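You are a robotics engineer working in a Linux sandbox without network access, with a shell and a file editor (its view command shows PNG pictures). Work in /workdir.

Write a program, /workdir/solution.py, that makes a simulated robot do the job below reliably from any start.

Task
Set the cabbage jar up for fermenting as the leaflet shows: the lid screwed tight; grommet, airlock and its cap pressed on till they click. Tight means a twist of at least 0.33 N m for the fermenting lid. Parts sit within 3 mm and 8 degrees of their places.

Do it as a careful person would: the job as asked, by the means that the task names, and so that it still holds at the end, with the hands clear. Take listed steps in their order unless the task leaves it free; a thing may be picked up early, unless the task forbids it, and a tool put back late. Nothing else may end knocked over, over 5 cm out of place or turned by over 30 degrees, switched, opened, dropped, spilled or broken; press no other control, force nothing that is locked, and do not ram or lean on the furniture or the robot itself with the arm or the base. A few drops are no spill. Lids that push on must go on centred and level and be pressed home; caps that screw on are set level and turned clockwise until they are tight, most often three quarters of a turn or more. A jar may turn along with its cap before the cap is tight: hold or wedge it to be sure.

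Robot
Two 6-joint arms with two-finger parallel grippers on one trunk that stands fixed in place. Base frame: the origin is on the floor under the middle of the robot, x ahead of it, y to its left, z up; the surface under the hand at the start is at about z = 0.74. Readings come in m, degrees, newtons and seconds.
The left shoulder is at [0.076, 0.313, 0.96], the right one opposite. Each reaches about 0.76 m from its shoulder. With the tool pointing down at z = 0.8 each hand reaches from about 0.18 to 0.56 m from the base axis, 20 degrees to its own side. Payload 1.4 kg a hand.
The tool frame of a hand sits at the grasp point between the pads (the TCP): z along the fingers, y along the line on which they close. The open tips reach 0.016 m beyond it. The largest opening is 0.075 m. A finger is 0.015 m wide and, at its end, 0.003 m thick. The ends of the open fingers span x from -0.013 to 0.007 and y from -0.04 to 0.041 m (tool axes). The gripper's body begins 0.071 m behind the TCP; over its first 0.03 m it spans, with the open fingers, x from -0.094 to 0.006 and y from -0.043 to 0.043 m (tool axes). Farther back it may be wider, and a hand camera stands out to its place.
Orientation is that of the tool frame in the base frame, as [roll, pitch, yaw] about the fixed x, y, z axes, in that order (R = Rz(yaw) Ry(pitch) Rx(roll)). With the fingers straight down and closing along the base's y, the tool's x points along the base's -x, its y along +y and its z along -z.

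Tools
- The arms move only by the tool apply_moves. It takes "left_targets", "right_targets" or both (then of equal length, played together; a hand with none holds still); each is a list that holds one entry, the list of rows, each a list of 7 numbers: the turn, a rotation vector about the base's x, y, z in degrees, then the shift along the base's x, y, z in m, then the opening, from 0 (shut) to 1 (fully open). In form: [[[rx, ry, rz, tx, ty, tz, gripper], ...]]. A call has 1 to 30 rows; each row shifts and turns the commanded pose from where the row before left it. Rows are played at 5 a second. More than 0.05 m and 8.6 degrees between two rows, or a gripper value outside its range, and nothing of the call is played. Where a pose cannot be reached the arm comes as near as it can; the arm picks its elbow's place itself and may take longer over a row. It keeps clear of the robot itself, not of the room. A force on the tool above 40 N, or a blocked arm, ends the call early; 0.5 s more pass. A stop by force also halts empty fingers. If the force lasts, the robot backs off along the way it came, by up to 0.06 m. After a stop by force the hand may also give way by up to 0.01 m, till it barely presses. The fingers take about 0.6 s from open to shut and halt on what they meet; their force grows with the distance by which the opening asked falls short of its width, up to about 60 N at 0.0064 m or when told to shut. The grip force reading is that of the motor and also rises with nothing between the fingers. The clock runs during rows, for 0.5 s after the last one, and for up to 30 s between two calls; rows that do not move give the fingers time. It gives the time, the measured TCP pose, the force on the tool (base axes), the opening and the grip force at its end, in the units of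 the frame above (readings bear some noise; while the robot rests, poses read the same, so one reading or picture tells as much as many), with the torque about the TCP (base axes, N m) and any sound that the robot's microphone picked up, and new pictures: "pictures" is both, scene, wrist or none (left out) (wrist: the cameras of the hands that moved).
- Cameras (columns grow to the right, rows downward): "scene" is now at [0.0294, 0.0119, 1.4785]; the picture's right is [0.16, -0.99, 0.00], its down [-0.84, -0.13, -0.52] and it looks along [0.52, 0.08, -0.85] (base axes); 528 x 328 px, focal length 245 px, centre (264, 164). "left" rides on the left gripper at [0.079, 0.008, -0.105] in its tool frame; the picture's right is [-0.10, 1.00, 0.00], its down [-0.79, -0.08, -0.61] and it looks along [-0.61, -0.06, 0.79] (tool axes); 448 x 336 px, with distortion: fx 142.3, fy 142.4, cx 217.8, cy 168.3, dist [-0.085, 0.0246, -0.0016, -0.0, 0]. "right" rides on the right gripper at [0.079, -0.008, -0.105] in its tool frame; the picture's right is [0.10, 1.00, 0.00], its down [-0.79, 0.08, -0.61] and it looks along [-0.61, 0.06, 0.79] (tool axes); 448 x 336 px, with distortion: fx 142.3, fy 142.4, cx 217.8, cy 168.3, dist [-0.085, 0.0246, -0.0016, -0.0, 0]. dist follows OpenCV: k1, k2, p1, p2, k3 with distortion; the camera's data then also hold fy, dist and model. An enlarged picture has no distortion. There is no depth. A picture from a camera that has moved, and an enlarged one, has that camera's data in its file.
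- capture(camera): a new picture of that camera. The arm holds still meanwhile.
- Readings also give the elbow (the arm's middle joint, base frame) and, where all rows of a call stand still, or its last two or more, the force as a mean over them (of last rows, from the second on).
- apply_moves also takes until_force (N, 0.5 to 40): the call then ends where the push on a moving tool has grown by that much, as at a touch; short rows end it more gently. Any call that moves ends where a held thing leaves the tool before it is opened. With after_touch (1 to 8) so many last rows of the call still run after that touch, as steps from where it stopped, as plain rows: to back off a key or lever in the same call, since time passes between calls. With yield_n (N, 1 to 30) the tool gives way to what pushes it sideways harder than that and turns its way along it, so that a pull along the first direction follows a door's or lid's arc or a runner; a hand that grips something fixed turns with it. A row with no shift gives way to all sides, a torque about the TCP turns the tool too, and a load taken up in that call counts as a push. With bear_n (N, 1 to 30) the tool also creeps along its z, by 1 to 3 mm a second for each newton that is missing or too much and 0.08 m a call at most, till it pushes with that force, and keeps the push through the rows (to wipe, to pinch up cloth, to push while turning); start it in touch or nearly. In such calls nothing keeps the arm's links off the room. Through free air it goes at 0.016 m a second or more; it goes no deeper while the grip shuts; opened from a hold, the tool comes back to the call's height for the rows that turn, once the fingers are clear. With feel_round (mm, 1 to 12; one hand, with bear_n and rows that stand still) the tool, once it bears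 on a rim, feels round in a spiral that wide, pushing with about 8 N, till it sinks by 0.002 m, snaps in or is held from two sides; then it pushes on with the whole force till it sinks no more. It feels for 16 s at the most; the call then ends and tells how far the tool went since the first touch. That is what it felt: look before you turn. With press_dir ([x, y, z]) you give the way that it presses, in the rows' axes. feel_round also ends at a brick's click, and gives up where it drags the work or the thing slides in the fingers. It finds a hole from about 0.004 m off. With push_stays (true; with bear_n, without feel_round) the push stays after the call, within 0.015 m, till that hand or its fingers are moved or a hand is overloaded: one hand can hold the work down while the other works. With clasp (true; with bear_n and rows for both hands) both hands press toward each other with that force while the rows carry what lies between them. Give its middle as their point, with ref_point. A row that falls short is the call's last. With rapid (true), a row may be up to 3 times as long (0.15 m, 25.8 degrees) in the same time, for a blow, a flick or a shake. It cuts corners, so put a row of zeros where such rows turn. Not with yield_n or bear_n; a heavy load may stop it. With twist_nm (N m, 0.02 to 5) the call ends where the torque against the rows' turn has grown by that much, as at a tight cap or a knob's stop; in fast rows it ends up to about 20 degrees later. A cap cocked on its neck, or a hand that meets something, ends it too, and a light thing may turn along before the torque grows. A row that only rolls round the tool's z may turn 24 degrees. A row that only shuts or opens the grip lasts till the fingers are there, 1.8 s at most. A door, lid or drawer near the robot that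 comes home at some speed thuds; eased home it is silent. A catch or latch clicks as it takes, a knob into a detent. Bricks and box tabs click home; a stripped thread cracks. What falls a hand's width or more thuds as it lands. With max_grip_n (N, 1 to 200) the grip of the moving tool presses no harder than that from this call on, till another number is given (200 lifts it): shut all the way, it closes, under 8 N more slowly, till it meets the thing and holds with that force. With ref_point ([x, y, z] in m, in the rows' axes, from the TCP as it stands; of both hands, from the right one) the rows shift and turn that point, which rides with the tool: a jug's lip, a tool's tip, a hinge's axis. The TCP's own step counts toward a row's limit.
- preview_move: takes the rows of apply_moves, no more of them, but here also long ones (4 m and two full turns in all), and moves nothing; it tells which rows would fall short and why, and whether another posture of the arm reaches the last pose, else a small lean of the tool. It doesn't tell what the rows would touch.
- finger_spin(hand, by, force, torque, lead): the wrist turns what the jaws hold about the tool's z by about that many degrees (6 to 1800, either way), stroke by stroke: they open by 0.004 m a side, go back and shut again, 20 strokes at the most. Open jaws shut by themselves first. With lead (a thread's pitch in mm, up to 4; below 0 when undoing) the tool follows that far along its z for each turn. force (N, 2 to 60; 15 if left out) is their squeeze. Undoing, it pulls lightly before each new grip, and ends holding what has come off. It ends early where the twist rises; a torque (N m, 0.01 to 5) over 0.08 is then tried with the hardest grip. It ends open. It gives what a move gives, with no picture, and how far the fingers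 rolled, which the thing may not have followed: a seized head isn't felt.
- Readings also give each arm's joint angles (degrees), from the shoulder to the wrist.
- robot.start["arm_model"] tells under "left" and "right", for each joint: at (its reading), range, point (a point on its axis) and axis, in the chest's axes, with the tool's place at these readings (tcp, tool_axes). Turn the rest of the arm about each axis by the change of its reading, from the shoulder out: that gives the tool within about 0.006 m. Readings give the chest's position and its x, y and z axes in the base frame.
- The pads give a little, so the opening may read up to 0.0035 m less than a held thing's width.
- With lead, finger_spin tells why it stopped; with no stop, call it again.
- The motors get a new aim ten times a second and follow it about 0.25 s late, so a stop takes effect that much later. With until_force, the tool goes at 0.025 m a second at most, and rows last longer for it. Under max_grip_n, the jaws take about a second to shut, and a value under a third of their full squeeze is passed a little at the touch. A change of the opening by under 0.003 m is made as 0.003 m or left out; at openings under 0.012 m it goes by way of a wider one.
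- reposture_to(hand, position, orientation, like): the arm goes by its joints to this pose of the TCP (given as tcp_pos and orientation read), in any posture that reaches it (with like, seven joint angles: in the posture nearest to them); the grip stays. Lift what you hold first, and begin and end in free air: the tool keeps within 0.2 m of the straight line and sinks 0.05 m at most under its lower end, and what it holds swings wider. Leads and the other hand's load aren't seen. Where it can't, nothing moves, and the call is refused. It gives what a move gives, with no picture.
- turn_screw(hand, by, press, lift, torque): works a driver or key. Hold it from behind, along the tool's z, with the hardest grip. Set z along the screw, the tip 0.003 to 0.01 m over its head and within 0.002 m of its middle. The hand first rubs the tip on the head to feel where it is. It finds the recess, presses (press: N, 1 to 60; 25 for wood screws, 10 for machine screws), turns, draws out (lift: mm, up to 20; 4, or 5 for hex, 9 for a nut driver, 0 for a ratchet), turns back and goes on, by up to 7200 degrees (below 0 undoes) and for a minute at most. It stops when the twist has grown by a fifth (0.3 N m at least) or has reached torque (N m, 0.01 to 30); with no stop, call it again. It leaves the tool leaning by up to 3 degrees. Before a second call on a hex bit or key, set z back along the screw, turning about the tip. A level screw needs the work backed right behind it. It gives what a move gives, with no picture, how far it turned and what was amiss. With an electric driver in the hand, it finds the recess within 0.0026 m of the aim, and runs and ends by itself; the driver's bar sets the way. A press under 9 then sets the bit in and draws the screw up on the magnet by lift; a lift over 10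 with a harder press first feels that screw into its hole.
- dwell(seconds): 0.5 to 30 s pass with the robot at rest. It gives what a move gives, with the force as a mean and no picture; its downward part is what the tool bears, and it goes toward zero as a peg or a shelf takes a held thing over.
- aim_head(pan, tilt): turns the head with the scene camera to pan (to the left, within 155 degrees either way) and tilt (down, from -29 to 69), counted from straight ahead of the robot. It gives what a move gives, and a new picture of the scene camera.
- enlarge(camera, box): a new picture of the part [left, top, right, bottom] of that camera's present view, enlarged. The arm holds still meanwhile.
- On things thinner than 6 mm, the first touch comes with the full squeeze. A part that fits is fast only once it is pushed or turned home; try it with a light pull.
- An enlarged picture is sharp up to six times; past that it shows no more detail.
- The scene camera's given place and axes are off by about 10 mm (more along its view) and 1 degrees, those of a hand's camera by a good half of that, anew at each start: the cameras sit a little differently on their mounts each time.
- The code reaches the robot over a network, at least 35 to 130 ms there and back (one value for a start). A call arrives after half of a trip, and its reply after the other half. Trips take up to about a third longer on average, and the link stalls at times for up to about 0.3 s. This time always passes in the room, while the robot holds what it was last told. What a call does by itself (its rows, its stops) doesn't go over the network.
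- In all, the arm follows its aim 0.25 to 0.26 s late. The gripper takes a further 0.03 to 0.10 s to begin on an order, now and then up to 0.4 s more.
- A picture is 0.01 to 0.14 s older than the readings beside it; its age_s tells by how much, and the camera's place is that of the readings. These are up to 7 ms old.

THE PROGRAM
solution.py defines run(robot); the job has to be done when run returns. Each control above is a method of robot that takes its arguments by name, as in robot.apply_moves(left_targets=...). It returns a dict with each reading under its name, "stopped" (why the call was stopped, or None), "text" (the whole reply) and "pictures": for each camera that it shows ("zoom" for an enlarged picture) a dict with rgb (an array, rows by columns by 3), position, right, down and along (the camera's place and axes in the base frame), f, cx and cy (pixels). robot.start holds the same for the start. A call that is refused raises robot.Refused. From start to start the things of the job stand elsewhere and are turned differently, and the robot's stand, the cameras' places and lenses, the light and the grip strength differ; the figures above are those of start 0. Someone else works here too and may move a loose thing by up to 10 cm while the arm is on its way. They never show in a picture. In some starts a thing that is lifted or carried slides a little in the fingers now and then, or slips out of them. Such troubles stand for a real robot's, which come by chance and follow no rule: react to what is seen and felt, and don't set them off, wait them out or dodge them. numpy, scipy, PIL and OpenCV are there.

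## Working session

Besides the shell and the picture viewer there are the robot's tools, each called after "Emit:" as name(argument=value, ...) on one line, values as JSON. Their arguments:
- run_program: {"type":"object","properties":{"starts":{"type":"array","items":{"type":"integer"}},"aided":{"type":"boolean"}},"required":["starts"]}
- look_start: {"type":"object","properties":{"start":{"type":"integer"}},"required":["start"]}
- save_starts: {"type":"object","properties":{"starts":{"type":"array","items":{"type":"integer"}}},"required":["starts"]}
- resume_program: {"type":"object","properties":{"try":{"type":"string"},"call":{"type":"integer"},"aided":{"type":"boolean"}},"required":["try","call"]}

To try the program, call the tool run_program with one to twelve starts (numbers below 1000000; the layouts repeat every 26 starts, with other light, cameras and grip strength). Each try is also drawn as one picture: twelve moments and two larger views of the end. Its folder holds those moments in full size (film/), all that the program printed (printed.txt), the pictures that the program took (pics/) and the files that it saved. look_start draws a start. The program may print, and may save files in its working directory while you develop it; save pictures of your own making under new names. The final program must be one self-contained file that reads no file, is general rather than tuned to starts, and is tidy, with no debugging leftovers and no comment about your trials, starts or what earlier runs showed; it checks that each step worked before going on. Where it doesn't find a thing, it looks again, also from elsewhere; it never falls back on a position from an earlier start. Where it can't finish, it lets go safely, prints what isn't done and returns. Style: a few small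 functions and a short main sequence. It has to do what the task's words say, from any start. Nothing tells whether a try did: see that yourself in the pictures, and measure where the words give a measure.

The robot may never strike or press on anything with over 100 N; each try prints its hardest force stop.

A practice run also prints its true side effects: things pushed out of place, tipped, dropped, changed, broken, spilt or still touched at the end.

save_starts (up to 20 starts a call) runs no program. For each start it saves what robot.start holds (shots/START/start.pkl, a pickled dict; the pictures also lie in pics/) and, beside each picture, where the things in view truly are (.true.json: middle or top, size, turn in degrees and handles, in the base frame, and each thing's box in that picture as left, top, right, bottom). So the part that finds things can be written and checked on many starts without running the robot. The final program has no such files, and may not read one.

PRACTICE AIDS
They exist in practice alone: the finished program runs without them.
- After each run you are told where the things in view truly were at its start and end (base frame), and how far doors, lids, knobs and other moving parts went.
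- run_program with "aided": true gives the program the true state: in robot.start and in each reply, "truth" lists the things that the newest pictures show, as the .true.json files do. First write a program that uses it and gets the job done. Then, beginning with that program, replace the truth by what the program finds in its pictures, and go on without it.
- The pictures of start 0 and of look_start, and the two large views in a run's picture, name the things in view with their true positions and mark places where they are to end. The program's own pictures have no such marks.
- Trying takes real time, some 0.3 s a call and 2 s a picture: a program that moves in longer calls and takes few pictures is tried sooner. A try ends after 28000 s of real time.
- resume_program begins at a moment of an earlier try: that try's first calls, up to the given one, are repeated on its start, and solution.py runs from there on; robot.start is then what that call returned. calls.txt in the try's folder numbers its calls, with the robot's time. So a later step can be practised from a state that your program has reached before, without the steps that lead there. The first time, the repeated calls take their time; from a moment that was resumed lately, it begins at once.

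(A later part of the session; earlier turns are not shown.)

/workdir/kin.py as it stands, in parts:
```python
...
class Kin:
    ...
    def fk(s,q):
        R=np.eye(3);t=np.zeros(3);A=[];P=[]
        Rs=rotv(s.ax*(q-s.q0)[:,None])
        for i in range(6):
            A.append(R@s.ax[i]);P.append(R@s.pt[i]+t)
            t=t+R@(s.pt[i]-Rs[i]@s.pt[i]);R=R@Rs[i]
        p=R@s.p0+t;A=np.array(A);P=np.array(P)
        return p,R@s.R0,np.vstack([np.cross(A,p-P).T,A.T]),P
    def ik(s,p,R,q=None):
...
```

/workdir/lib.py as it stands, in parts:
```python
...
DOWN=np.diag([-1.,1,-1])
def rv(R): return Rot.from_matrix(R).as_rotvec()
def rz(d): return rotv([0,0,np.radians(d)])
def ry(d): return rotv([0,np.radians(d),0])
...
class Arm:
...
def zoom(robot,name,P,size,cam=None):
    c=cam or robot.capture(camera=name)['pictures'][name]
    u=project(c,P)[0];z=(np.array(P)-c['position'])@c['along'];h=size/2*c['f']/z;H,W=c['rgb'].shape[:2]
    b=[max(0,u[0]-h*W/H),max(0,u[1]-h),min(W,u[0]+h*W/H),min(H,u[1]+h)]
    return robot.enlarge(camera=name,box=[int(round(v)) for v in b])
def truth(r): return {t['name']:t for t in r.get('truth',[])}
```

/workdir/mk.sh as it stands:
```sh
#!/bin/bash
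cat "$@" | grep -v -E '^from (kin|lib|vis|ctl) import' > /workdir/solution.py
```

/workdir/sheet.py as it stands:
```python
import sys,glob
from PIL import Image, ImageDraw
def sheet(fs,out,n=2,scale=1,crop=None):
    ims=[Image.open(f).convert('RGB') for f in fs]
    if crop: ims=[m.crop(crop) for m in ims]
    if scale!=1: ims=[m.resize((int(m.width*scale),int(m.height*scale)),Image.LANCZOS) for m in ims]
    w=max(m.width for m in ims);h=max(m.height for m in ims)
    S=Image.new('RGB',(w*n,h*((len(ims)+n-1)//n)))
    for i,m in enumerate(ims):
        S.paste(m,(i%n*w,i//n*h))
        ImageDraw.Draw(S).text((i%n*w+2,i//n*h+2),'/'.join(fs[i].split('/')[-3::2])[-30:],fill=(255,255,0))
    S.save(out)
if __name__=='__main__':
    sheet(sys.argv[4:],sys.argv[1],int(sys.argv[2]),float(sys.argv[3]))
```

View /workdir/pics/a.png

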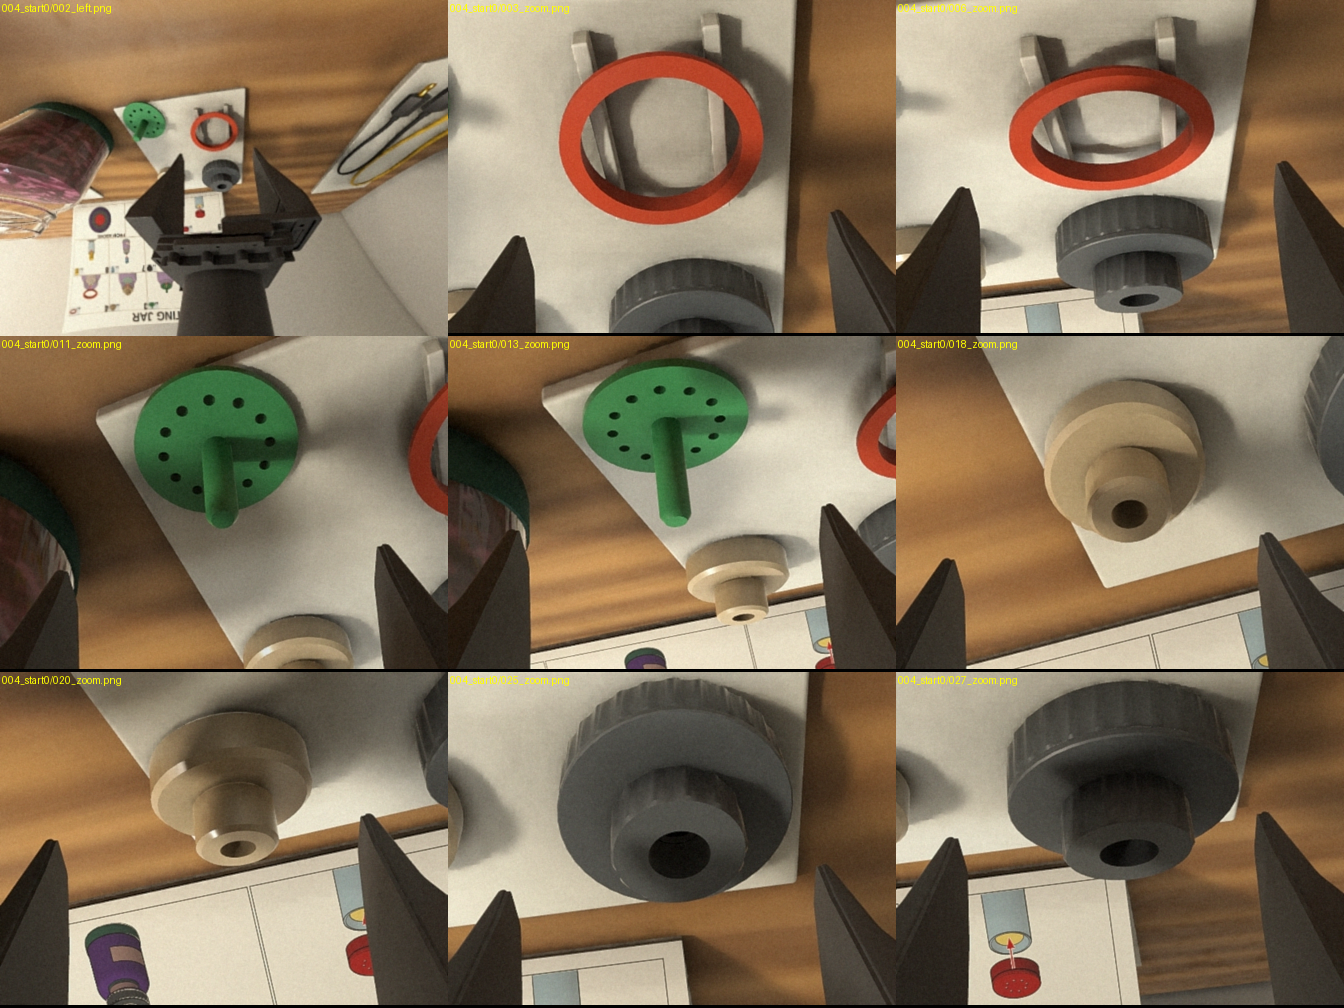

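View /workdir/pics/b.png

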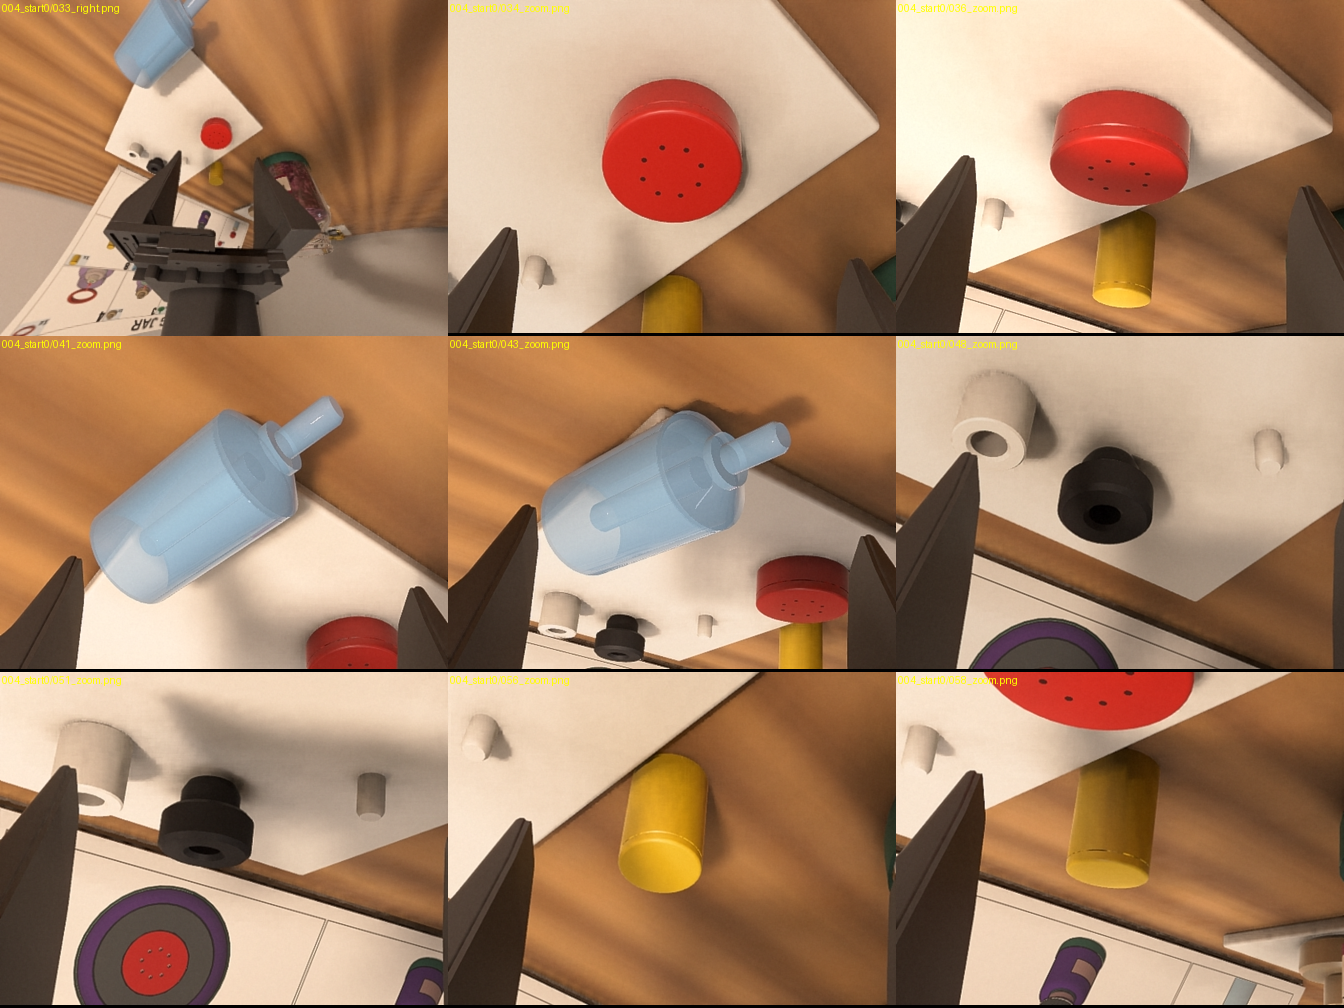

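```bash
cd /workdir; cat >> lib.py <<'E'
class JArm(Arm):
    def __init__(s,robot,side):
        s.K=Kin(robot.start,side);Arm.__init__(s,robot,side);s.cq=s.K.ik(s.p,s.R,s.qq)
        s.cp,s.cR=s.K.fk(s.cq)[:2]
    def take(s,r):
        Arm.take(s,r);s.qq=np.radians(s.q[[0,1,3,4,5,6]])
    def qs(s,Q,hold=0,**k):
        rows=[]
        for q in Q:
            p,R=s.K.fk(q)[:2];rows.append([*np.degrees(rv(R@s.cR.T)),*(p-s.cp),s.g]);s.cp,s.cR,s.cq=p,R,q
        rows+=[[0]*6+[s.g]]*hold
        k.setdefault('pictures','none')
        for i in range(0,len(rows),30): r=s.rows(rows[i:i+30],**k)
        return r
    def goq(s,q,step=0.03,**k):
        n=1
        while True:
            Q=np.linspace(s.cq,q,n+1);F=[s.K.fk(x)[:2] for x in Q]
            if all(np.linalg.norm(a[0]-b[0])<step and np.linalg.norm(rv(a[1]@b[1].T))<0.13 for a,b in zip(F,F[1:])):break
            n+=1
        return s.qs(Q[1:],**k)
    def go(s,p,R=None,g=None,**k):
        R=s.cR if R is None else R
        if g is not None:s.g=g
        q=s.K.ik(np.array(p,float),R,s.cq)
        if q is None: print('UNREACHABLE',p);return s.r
        return s.goq(q,**k)
E
cat > exp/e2.py <<'E'
def run(robot):
    T=truth(robot.start);L=JArm(robot,'left');R=JArm(robot,'right');log=[]
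    J=np.array(T['cabbage jar']['centre'])+[0,0,0.071]
    for a,pos,yaw in((L,[0.3,0.05,0.95],-45),(R,[0.3,-0.1,0.9],45)):
        a.go(pos,rz(yaw)@DOWN);q0=a.cq.copy()
        for x in list(np.arange(0,3.1,.5))+list(np.arange(2.5,-3.1,-.5))+list(np.arange(-2.5,3.1,.5))+[0,0,0]:
            r=a.qs([q0+np.radians(x)]);log.append((a.side,x,np.degrees(a.qq-q0),a.f,r[a.side+'_wrist_torque'],r['t']))
        if a is L:
            for z,tilt,dx in((0.06,0,-.03),(0.03,0,0),(0.08,25,-0.05),(0.0,50,-0.1)):
                az=-28;r=a.go(J+rz(az)@[dx,0,z],rz(az)@ry(-tilt)@DOWN,pictures='wrist',hold=2)
                zoom(robot,'left',J-[0,0,.02],0.12,r['pictures']['left'])
            a.go([0.3,0.25,1.0],ry(-20)@DOWN)
            a.go([0.3,0.3,0.95],DOWN)
    pickle.dump(log,open('log.pkl','wb'))
    R.go([0.3,-0.2,1.0],rz(20)@ry(-20)@DOWN)
    L.go([0.28,0.1,0.95],rz(0)@DOWN)
    R.go([0.3,-0.05,0.95],rz(70)@ry(-60)@DOWN)
    for yaw,g in((0,1),(0,0),(-90,1),(-90,0.3),(-135,0.3)):
        L.go(L.cp,rz(yaw)@DOWN,g=g,hold=4)
        zoom(robot,'right',L.p+[0,0,.04],0.16)
        if yaw==0: r=robot.capture(camera='left');zoom(robot,'left',L.p,0.1,r['pictures']['left'])
    r=robot.capture(camera='scene');zoom(robot,'scene',L.p,0.15,r['pictures']['scene'])
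E
./mk.sh kin.py lib.py exp/e2.py
```

```text
(no output)
```

Emit:
run_program(starts=[0], aided=true)

```text
start 0: the program crashed; ended at 30 s after 33 calls; force stops 0; side effects: none; picture: runs/005_start0/film.png
truly, at the start (base frame, m): cabbage jar middle [0.425, 0.108, 0.811], turned 18.0 degrees; press disc middle [0.42, 0.219, 0.768], turned 166.0 degrees; stoneware weight middle [0.543, 0.213, 0.764], turned -166.0 degrees; sealing ring middle [0.447, 0.31, 0.76], turned -90.0 degrees; airlock float middle [0.504, 0.02, 0.758], turned 168.0 degrees; fermenting lid middle [0.552, 0.31, 0.766], turned -90.0 degrees; rubber grommet middle [0.56, -0.066, 0.759], turned -40.0 degrees; airlock body middle [0.401, -0.137, 0.765], turned -102.0 degrees; airlock cap middle [0.445, -0.037, 0.756], turned 62.0 degrees; red hose plug middle [0.438, -0.441, 0.756], turned 5.0 degrees; green hose plug middle [0.438, -0.401, 0.756], turned -15.0 degrees; red hose plug middle [0.438, -0.479, 0.756], turned -19.0 degrees; green hose plug middle [0.438, -0.363, 0.756], turned 10.0 degrees; black hose plug middle [0.438, 0.583, 0.756], turned -37.0 degrees; black hose plug middle [0.438, 0.621, 0.756], turned 36.0 degrees; long hose board middle [0.552, -0.46, 0.744], turned -90.0 degrees
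truly, at the end (base frame, m): cabbage jar middle [0.425, 0.108, 0.811], turned 18.0 degrees; press disc middle [0.42, 0.219, 0.768], turned 166.0 degrees; stoneware weight middle [0.543, 0.213, 0.764], turned -166.0 degrees; sealing ring middle [0.447, 0.31, 0.76], turned -90.0 degrees; airlock float middle [0.504, 0.02, 0.758], turned 168.0 degrees; fermenting lid middle [0.552, 0.31, 0.766], turned -90.0 degrees; rubber grommet middle [0.56, -0.066, 0.759], turned -40.0 degrees; airlock body middle [0.401, -0.137, 0.765], turned -102.0 degrees; airlock cap middle [0.445, -0.037, 0.756], turned 62.0 degrees; red hose plug middle [0.438, -0.441, 0.756], turned 5.0 degrees; green hose plug middle [0.438, -0.401, 0.756], turned -15.0 degrees; red hose plug middle [0.438, -0.479, 0.756], turned -19.0 degrees; green hose plug middle [0.438, -0.363, 0.756], turned 10.0 degrees; airlock board middle [0.502, -0.07, 0.753], turned -90.0 degrees; jar weight board middle [0.502, 0.27, 0.748], turned -90.0 degrees; long hose board middle [0.552, -0.46, 0.744], turned -90.0 degrees
Traceback (most recent call last):
  File "solution.py", line 100, in run
    r=a.qs([q0+np.radians(x)]);log.append((a.side,x,np.degrees(a.qq-q0),a.f,r[a.side+'_wrist_torque'],r['t']))
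  File "solution.py", line 79, in qs
    for i in range(0,len(rows),30): r=s.rows(rows[i:i+30],**k)
                                      ~~~~~~^^^^^^^^^^^^^^^^^^
  File "solution.py", line 43, in rows
    r=s.robot.apply_moves(**{s.side+'_targets':[[list(map(float,x)) for x in rows]]},**k);s.take(r);return r
Refused: row 1 steps farther than a row can; nothing moved
```

```bash
cd /workdir; D=$(ls -d runs/* | tail -1); echo $D; python - <<E
import pickle,numpy as np
np.set_printoptions(precision=1,suppress=True,linewidth=200)
for l in pickle.load(open('$D/log.pkl','rb')): print(l[0][0],l[1],l[2]-l[1],l[3],l[4])
E
python sheet.py pics/a.png 3 1 $D/pics/*zoom.png
```

```text
runs/005_start0Traceback (most recent call last):
  File "<stdin>", line 3, in <module>
FileNotFoundError: [Errno 2] No such file or directory: 'runs/005_start0/log.pkl'
Traceback (most recent call last):
  File "/workdir/sheet.py", line 14, in <module>
    sheet(sys.argv[4:],sys.argv[1],int(sys.argv[2]),float(sys.argv[3]))
    ~~~~~^^^^^^^^^^^^^^^^^^^^^^^^^^^^^^^^^^^^^^^^^^^^^^^^^^^^^^^^^^^^^^
  File "/workdir/sheet.py", line 4, in sheet
    ims=[Image.open(f).convert('RGB') for f in fs]
         ~~~~~~~~~~^^^
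FileNotFoundError: [Errno 2] No such file or directory: 'runs/005_start0/pics/*zoom.png'
```

View /workdir/pics/a.png

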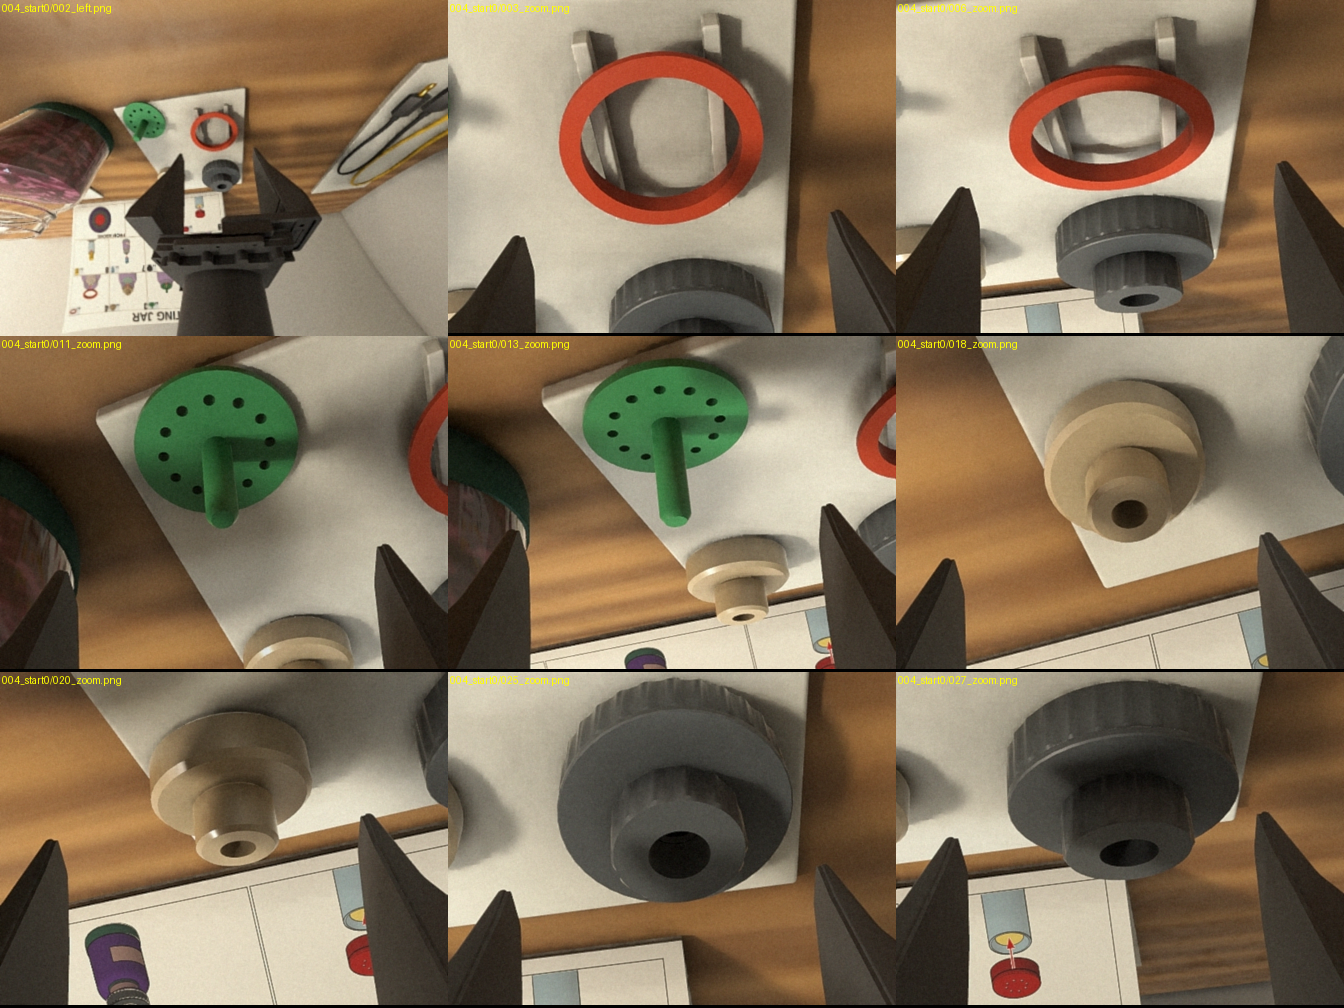

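```bash
cd /workdir; sed -i 's/r=a.qs(\[q0+np.radians(x)\])/r=a.goq(q0+np.radians(x))/' exp/e2.py; ./mk.sh kin.py lib.py exp/e2.py
```

```text
(no output)
```

Emit:
run_program(starts=[0], aided=true)

```text
start 0: the program ran to its end; ended at 94 s after 104 calls; force stops 0; side effects: none; picture: runs/006_start0/film.png
truly, at the start (base frame, m): cabbage jar middle [0.425, 0.108, 0.811], turned 18.0 degrees; press disc middle [0.42, 0.219, 0.768], turned 166.0 degrees; stoneware weight middle [0.543, 0.213, 0.764], turned -166.0 degrees; sealing ring middle [0.447, 0.31, 0.76], turned -90.0 degrees; airlock float middle [0.504, 0.02, 0.758], turned 168.0 degrees; fermenting lid middle [0.552, 0.31, 0.766], turned -90.0 degrees; rubber grommet middle [0.56, -0.066, 0.759], turned -40.0 degrees; airlock body middle [0.401, -0.137, 0.765], turned -102.0 degrees; airlock cap middle [0.445, -0.037, 0.756], turned 62.0 degrees; red hose plug middle [0.438, -0.441, 0.756], turned 5.0 degrees; green hose plug middle [0.438, -0.401, 0.756], turned -15.0 degrees; red hose plug middle [0.438, -0.479, 0.756], turned -19.0 degrees; green hose plug middle [0.438, -0.363, 0.756], turned 10.0 degrees; black hose plug middle [0.438, 0.583, 0.756], turned -37.0 degrees; black hose plug middle [0.438, 0.621, 0.756], turned 36.0 degrees; long hose board middle [0.552, -0.46, 0.744], turned -90.0 degrees
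truly, at the end (base frame, m): cabbage jar middle [0.425, 0.108, 0.811], turned 18.0 degrees; press disc middle [0.42, 0.219, 0.768], turned 166.0 degrees; stoneware weight middle [0.543, 0.213, 0.764], turned -166.0 degrees; sealing ring middle [0.447, 0.31, 0.76], turned -90.0 degrees; airlock float middle [0.504, 0.02, 0.758], turned 168.0 degrees; fermenting lid middle [0.552, 0.31, 0.766], turned -90.0 degrees; rubber grommet middle [0.56, -0.066, 0.759], turned -40.0 degrees; airlock body middle [0.401, -0.137, 0.765], turned -102.0 degrees; airlock cap middle [0.445, -0.037, 0.756], turned 62.0 degrees; airlock board middle [0.502, -0.07, 0.753], turned -90.0 degrees; jar weight board middle [0.502, 0.27, 0.748], turned -90.0 degrees
```

```bash
cd /workdir; D=$(ls -d runs/* | tail -1); echo $D; python - <<E
import pickle,numpy as np
np.set_printoptions(precision=1,suppress=True,linewidth=200)
for l in pickle.load(open('$D/log.pkl','rb')): print(l[0][0],l[1],l[2]-l[1],l[3],l[4])
E
python sheet.py pics/a.png 3 1 $D/pics/*zoom.png
```

```text
runs/006_start0
l 0.0 [-0.2 -1.3  1.8  0.6 -0.  -1.1] [-1.8  2.2 -1.5] [0.01, 0.02, -0.02]
l 0.5 [-0.6 -1.5  1.1  0.1 -0.4 -0.9] [-1.7  2.1 -1.1] [0.01, -0.02, -0.03]
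l 1.0 [-0.4 -1.5  0.7 -0.3 -0.8 -0.9] [-0.9  1.5 -1.2] [0.0, -0.01, -0.06]
l 1.5 [-0.4 -1.7  0.2 -0.8 -1.1 -0.7] [0.3 1.2 0.4] [-0.05, 0.03, -0.03]
l 2.0 [-0.5 -1.4 -0.2 -1.1 -1.3 -1.1] [-0.4  1.   1.8] [-0.04, 0.02, -0.03]
l 2.5 [-0.7 -1.3 -0.7 -1.  -1.3 -1.1] [0.9 0.9 1.5] [-0.04, 0.03, -0.02]
l 3.0 [-0.6 -1.3 -0.8 -1.1 -1.3 -1.1] [0.3 0.1 1. ] [-0.08, 0.04, -0.04]
l 2.5 [-0.1 -0.7 -0.4 -0.4 -0.7 -0.5] [-0.6  1.2 -0.1] [-0.04, 0.0, -0.01]
l 2.0 [ 0.1 -0.2  0.1 -0.  -0.3  0. ] [-0.5  0.3  0.1] [0.02, 0.03, -0.01]
l 1.5 [0.5 0.3 0.6 0.4 0.1 0.4] [-0.9  0.2 -0.8] [0.01, 0.03, 0.01]
l 1.0 [0.4 0.8 1.  0.8 0.4 0.8] [ 0.3  0.4 -0.9] [0.04, -0.01, 0.01]
l 0.5 [0.4 1.2 1.5 0.7 0.8 0.6] [-0.8 -0.5 -1.1] [0.01, 0.04, 0.02]
l 0.0 [0.3 1.8 1.2 1.1 1.2 0.8] [-0.7  0.1 -1.3] [0.06, 0.03, -0.03]
l -0.5 [0.3 2.1 0.9 1.1 1.1 0.6] [ 0.9 -1.  -0.5] [0.04, 0.0, 0.01]
l -1.0 [0.4 2.1 1.3 1.2 1.3 0.7] [-0.4 -0.1 -1.6] [0.03, -0.03, 0.02]
l -1.5 [0.3 1.9 1.3 1.1 1.1 0.8] [-0.8 -0.4 -0.9] [0.05, 0.02, 0.03]
l -2.0 [0.4 2.  1.2 1.2 1.2 0.7] [-0.2  0.1 -1.3] [0.05, -0.01, 0.05]
l -2.5 [0.4 2.  1.  1.1 1.2 0.7] [ 0.6 -0.4 -1.4] [0.03, -0.02, 0.05]
l -3.0 [0.3 2.1 1.2 1.3 1.1 0.7] [ 0.4 -1.1 -1.6] [0.03, -0.02, 0.05]
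l -2.5 [-0.2  1.4  0.7  0.5  0.6  0.2] [ 0.1 -0.5 -1.2] [0.01, -0.02, 0.04]
l -2.0 [-0.4  0.9  0.3 -0.   0.2 -0.3] [ 0.8 -0.4 -0.3] [0.03, -0.01, -0.01]
l -1.5 [-0.6  0.4 -0.2 -0.4 -0.2 -0.8] [-0.1 -0.7 -0.4] [-0.02, -0.04, -0.01]
l -1.0 [-0.5 -0.1 -0.7 -0.9 -0.6 -1. ] [ 0.9 -0.1  0.5] [-0.03, 0.01, -0.04]
l -0.5 [-0.5 -0.6 -0.9 -1.1 -1.  -0.8] [ 1.3 -1.6  1. ] [0.0, -0.03, -0.06]
l 0.0 [-0.5 -1.1 -0.8 -1.2 -1.1 -0.8] [0.5 0.4 1.2] [-0.05, -0.01, -0.04]
l 0.5 [-0.6 -1.2 -1.2 -0.9 -1.3 -1.1] [ 0.3 -0.3  0.4] [-0.03, -0.01, -0.04]
l 1.0 [-0.6 -1.  -1.2 -0.7 -1.2 -1. ] [1.  0.4 0.7] [-0.06, -0.01, 0.01]
l 1.5 [-0.4 -1.3 -0.7 -1.  -1.3 -1.1] [0.3 0.  0.8] [-0.02, -0.04, -0.02]
l 2.0 [-0.6 -1.5 -0.8 -1.1 -1.3 -1.1] [0.  0.9 1.8] [-0.04, -0.01, -0.05]
l 2.5 [-0.5 -1.4 -0.9 -1.  -1.2 -0.8] [0.  0.1 0.5] [-0.04, -0.05, 0.0]
l 3.0 [-0.6 -1.5 -0.8 -1.1 -1.3 -0.9] [0.  0.3 0.8] [-0.06, 0.01, -0.03]
l 0 [0.1 1.6 1.3 1.2 1.1 0.9] [-0.5  1.  -0.7] [0.02, -0.04, 0.02]
l 0 [0.1 1.6 1.3 1.1 0.9 0.6] [-0.3  1.1 -0.8] [0.07, -0.04, 0.02]
l 0 [0.1 1.6 1.3 1.1 0.9 0.6] [-0.5  0.1 -1.9] [0.07, -0.01, 0.01]
r 0.0 [-0.1 -1.3 -0.9  1.1 -0.8 -0.7] [-0.4 -0.8  0.8] [0.01, 0.03, 0.03]
r 0.5 [-0.4 -1.5 -0.6  0.5 -1.  -0.9] [-0.4 -0.5  0.3] [0.01, 0.07, 0.02]
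r 1.0 [-0.5 -1.4 -0.8  0.1 -1.3 -0.9] [0.4 0.1 0.3] [0.0, 0.05, 0.01]
r 1.5 [-0.3 -1.1 -0.8 -0.3 -1.2 -0.9] [-1.1 -1.2  0.7] [0.05, -0.02, 0.0]
r 2.0 [-0.5 -1.3 -1.  -0.7 -1.4 -0.8] [ 0.3 -0.1  1.1] [0.02, -0.02, 0.04]
r 2.5 [-0.3 -1.2 -1.1 -1.  -1.1 -0.8] [ 1.4 -0.9  0.3] [0.01, 0.0, -0.02]
r 3.0 [-0.3 -1.3 -0.8 -1.3 -1.1 -0.6] [ 0.1 -0.7  1.7] [0.06, -0.02, 0.01]
r 2.5 [ 0.1 -0.6 -0.4 -0.5 -0.7 -0.1] [-0.5  0.1  0.5] [-0.02, 0.01, 0.0]
r 2.0 [ 0.3 -0.1  0.1 -0.1 -0.3  0.3] [-1.2  0.4 -0.6] [0.03, 0.03, 0.04]
r 1.5 [0.5 0.4 0.6 0.3 0.1 0.8] [ 0.3 -0.8 -0.8] [0.02, 0.01, -0.03]
r 1.0 [0.5 0.9 1.1 0.7 0.5 1.1] [-0.6  0.5 -0.5] [-0.04, 0.02, 0.0]
r 0.5 [0.6 1.3 1.1 1.  1.  0.9] [-1.8  0.7 -0.7] [-0.03, 0.01, -0.03]
r 0.0 [0.4 1.4 1.5 1.  1.2 0.7] [ 0.6  0.3 -1.1] [-0.06, 0.0, -0.02]
r -0.5 [0.5 1.8 1.  1.2 1.2 0.9] [ 0.   0.7 -1.4] [-0.07, 0.04, -0.01]
r -1.0 [0.5 1.6 1.2 1.2 1.3 0.9] [ 0.3 -0.1 -1.2] [-0.07, -0.01, 0.0]
r -1.5 [0.4 1.5 1.3 1.  1.3 0.8] [1.1 0.3 0. ] [-0.05, 0.0, -0.04]
r -2.0 [0.4 1.5 1.5 1.1 1.2 0.8] [-0.5  0.5 -1.6] [-0.07, 0.0, -0.02]
r -2.5 [0.5 1.6 1.2 1.2 1.1 0.7] [ 0.6  0.3 -1.6] [-0.03, 0.01, -0.06]
r -3.0 [0.4 1.7 1.  1.3 1.  0.7] [ 0.4  0.7 -1.7] [-0.04, 0.06, -0.03]
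r -2.5 [0.1 1.  0.5 0.6 0.6 0.2] [-0.1  0.7  0.5] [0.0, 0.01, -0.02]
r -2.0 [-0.2  0.5  0.   0.1  0.1 -0.3] [ 0.5  0.1 -0.3] [-0.01, 0.01, 0.02]
r -1.5 [-0.3  0.  -0.5 -0.4 -0.3 -0.7] [1.4 0.7 0. ] [-0.02, -0.02, 0.05]
r -1.0 [-0.4 -0.5 -0.8 -0.9 -0.7 -0.8] [0.7 0.1 0.7] [0.06, 0.0, 0.05]
r -0.5 [-0.5 -1.  -1.  -1.1 -1.1 -0.7] [ 0.4 -0.3  0.3] [0.04, -0.03, 0.04]
r 0.0 [-0.4 -1.4 -0.9 -1.1 -1.2 -0.5] [0.3 0.2 0.6] [0.03, 0.02, 0.05]
r 0.5 [-0.3 -1.4 -0.9 -1.2 -1.3 -0.8] [0.8 0.6 1. ] [-0.02, 0.01, 0.05]
r 1.0 [-0.4 -1.3 -1.1 -1.  -1.2 -0.8] [ 0.2 -0.6  0.4] [0.04, 0.0, 0.05]
r 1.5 [-0.2 -1.2 -1.  -1.1 -1.1 -0.8] [-0.2  0.2  0.4] [0.03, -0.02, 0.05]
r 2.0 [-0.6 -1.4 -0.9 -1.2 -1.4 -0.8] [0.2 0.1 1.3] [0.02, -0.02, 0.01]
r 2.5 [-0.3 -1.5 -0.7 -1.3 -1.2 -0.8] [ 0.5 -0.5  2. ] [0.05, -0.02, 0.01]
r 3.0 [-0.4 -1.3 -0.8 -1.2 -1.4 -1. ] [-0.1 -0.5  0.6] [0.05, 0.04, 0.05]
r 0 [0.2 1.6 0.7 1.2 1.  0.9] [-0.2  0.2 -0.6] [-0.02, 0.0, -0.04]
r 0 [0.2 1.6 0.7 0.8 1.  0.9] [1.  0.1 0. ] [-0.06, -0.02, -0.01]
r 0 [0.2 1.6 0.7 0.8 1.  0.9] [ 0.6  0.2 -0.7] [-0.04, 0.02, -0.02]
```

View /workdir/pics/a.png

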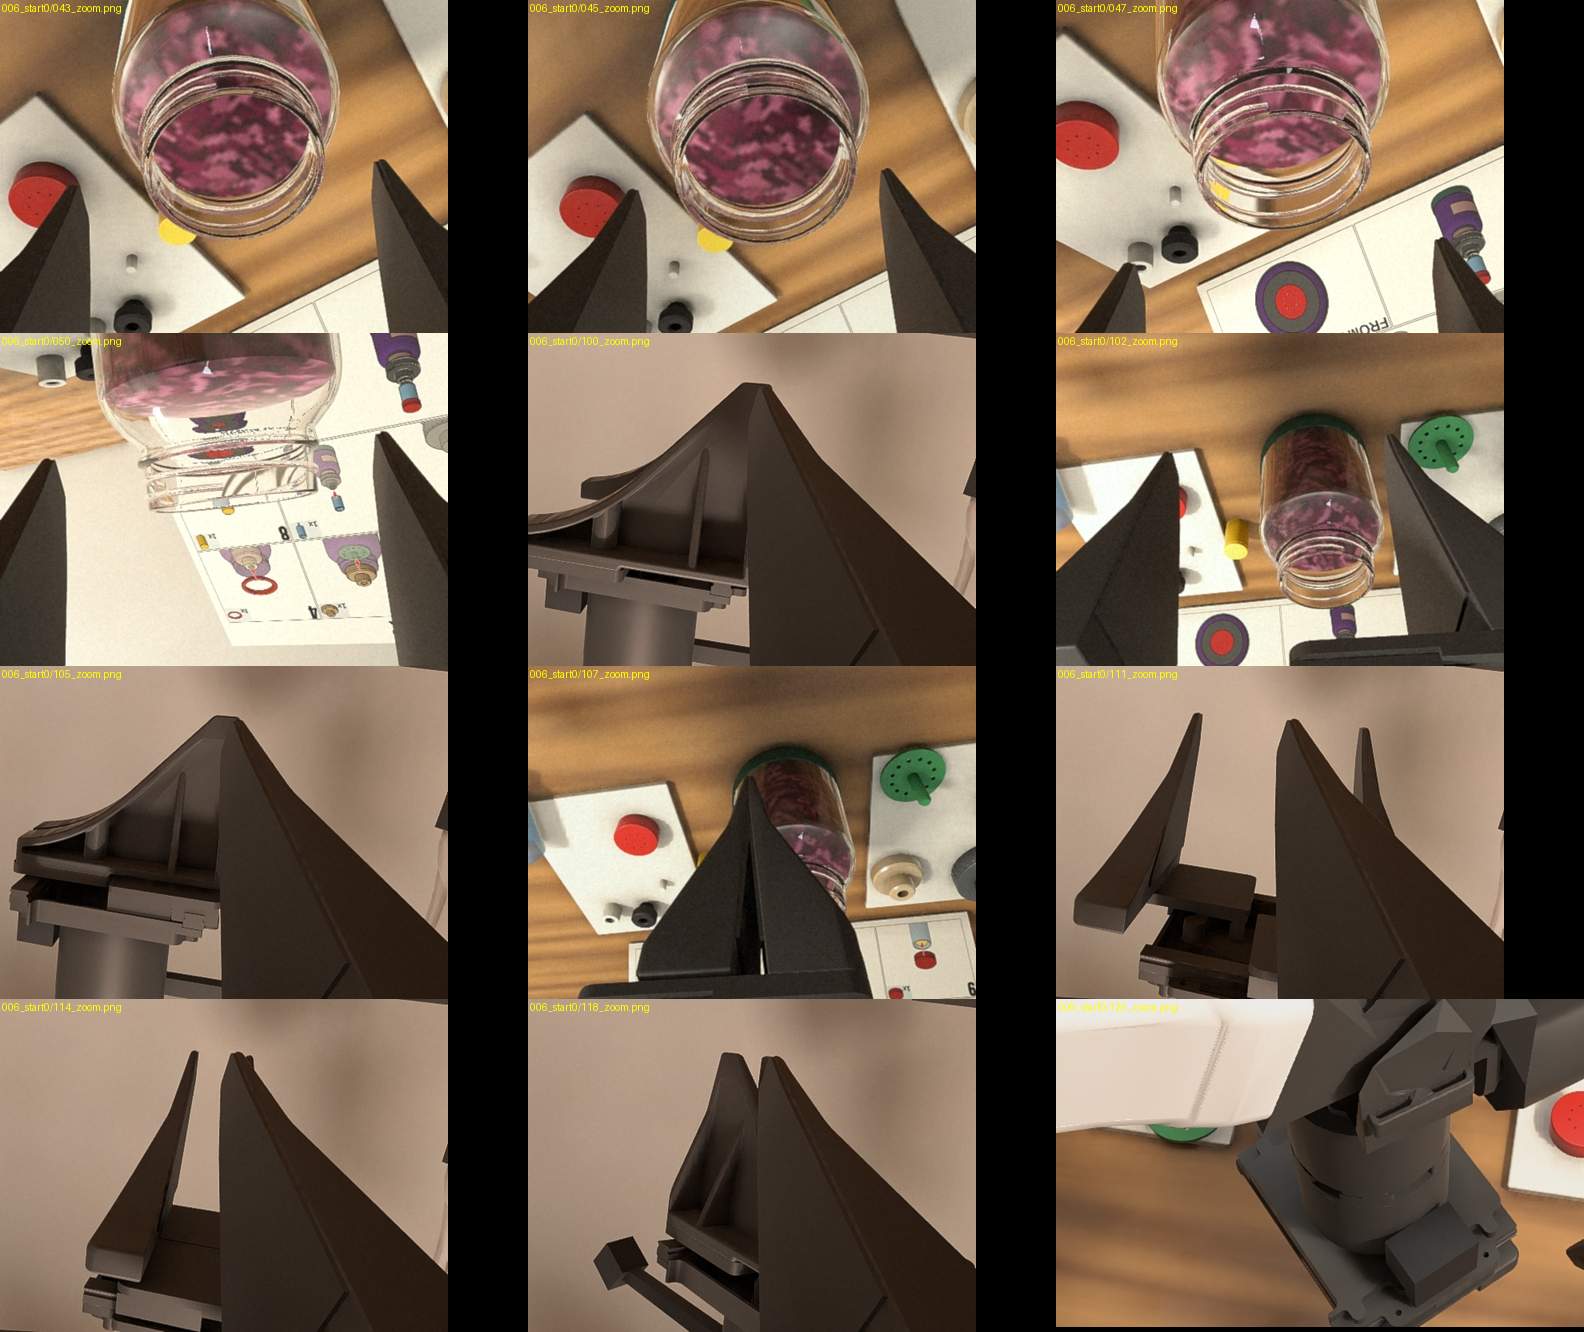

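```bash
cd /workdir; D=runs/006_start0/pics; python - <<E
from sheet import *
sheet(['$D/045_zoom.png','$D/047_zoom.png','$D/050_zoom.png','$D/102_zoom.png'],'pics/a.png',2,2.2,(80,0,370,290))
E
```

```text
(no output)
```

View /workdir/pics/a.png

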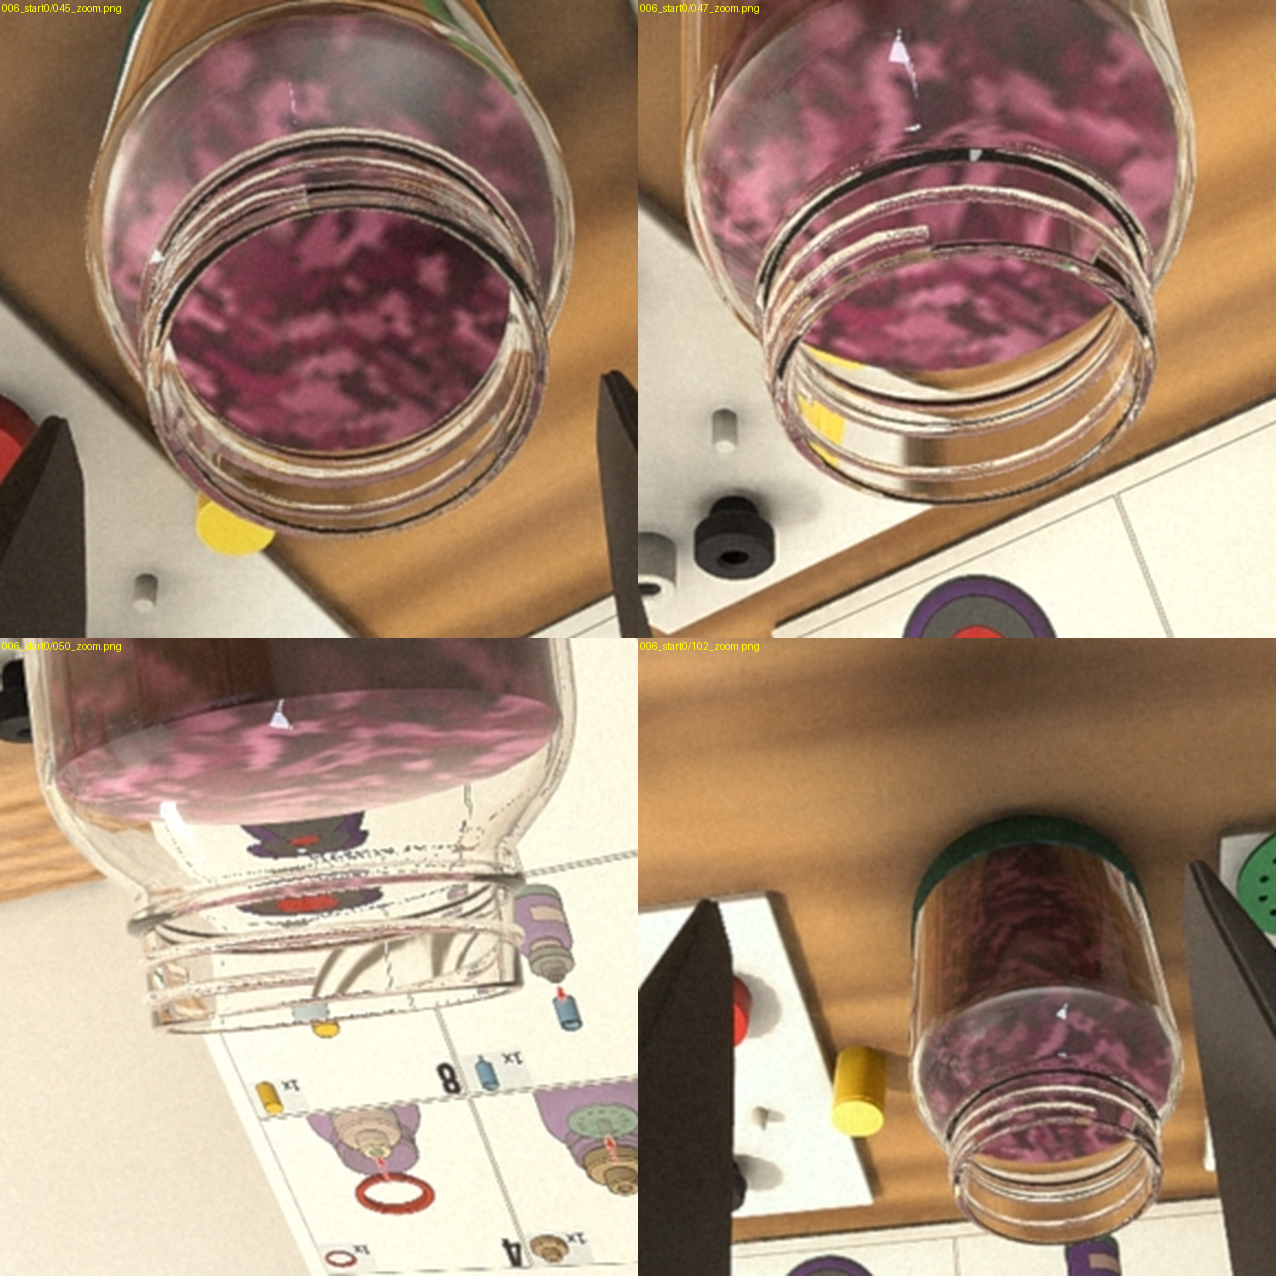

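```bash
cd /workdir; cat > vis0.py <<'E'
import numpy as np, cv2, json
from PIL import Image
from scipy.spatial.transform import Rotation as Rot
def rotv(v): return Rot.from_rotvec(v).as_matrix()
def unit(v): return v/np.linalg.norm(v,axis=-1,keepdims=True)
def load(f):
    c=json.load(open(f[:-4]+'.json'));c['rgb']=np.array(Image.open(f).convert('RGB'));return c
class View:
    def __init__(s,c):
        s.rgb=c['rgb'];s.o=np.array(c['position'],float);s.R=Rot.from_matrix(np.array([c['right'],c['down'],c['along']]).T).as_matrix()
        s.f=c['f'];s.c=np.array([c['cx'],c['cy']])-0.5;s.H,s.W=s.rgb.shape[:2]
        s.img=cv2.GaussianBlur(np.log(s.rgb.astype(np.float32)+25),(0,0),0.8)
    def px(s,P):
        d=(P-s.o)@s.R;return s.c+s.f*d[...,:2]/d[...,2:]
    def ray(s,u): return unit(np.r_[(np.array(u)-s.c)/s.f,1]@s.R.T)
    def at(s,img,U): return cv2.remap(img,U[...,0].astype(np.float32),U[...,1].astype(np.float32),cv2.INTER_LINEAR,borderMode=cv2.BORDER_REPLICATE)
E
python - <<'E'
from vis0 import *
from sheet import *
D='runs/004_start0/pics'
import PIL
fs=[('006',(100,50,330,200)),('013',(120,10,320,210)),('020',(130,20,330,210)),('027',(100,0,360,220)),('051',(140,90,270,210)),('041',(80,40,360,280))]
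S=Image.new('RGB',(1650,1000))
for i,(n,b) in enumerate(fs):
    m=Image.open(f'{D}/{n}_zoom.png').crop(b);k=min(550/m.width,500/m.height);m=m.resize((int(m.width*k),int(m.height*k)),Image.BICUBIC)
    if n in('027','051'): m=m.point(lambda v:int(255*(v/255)**0.55))
    S.paste(m.rotate(180),(i%3*550,i//3*500))
S.save('pics/a.png')
E
```

```text
(no output)
```

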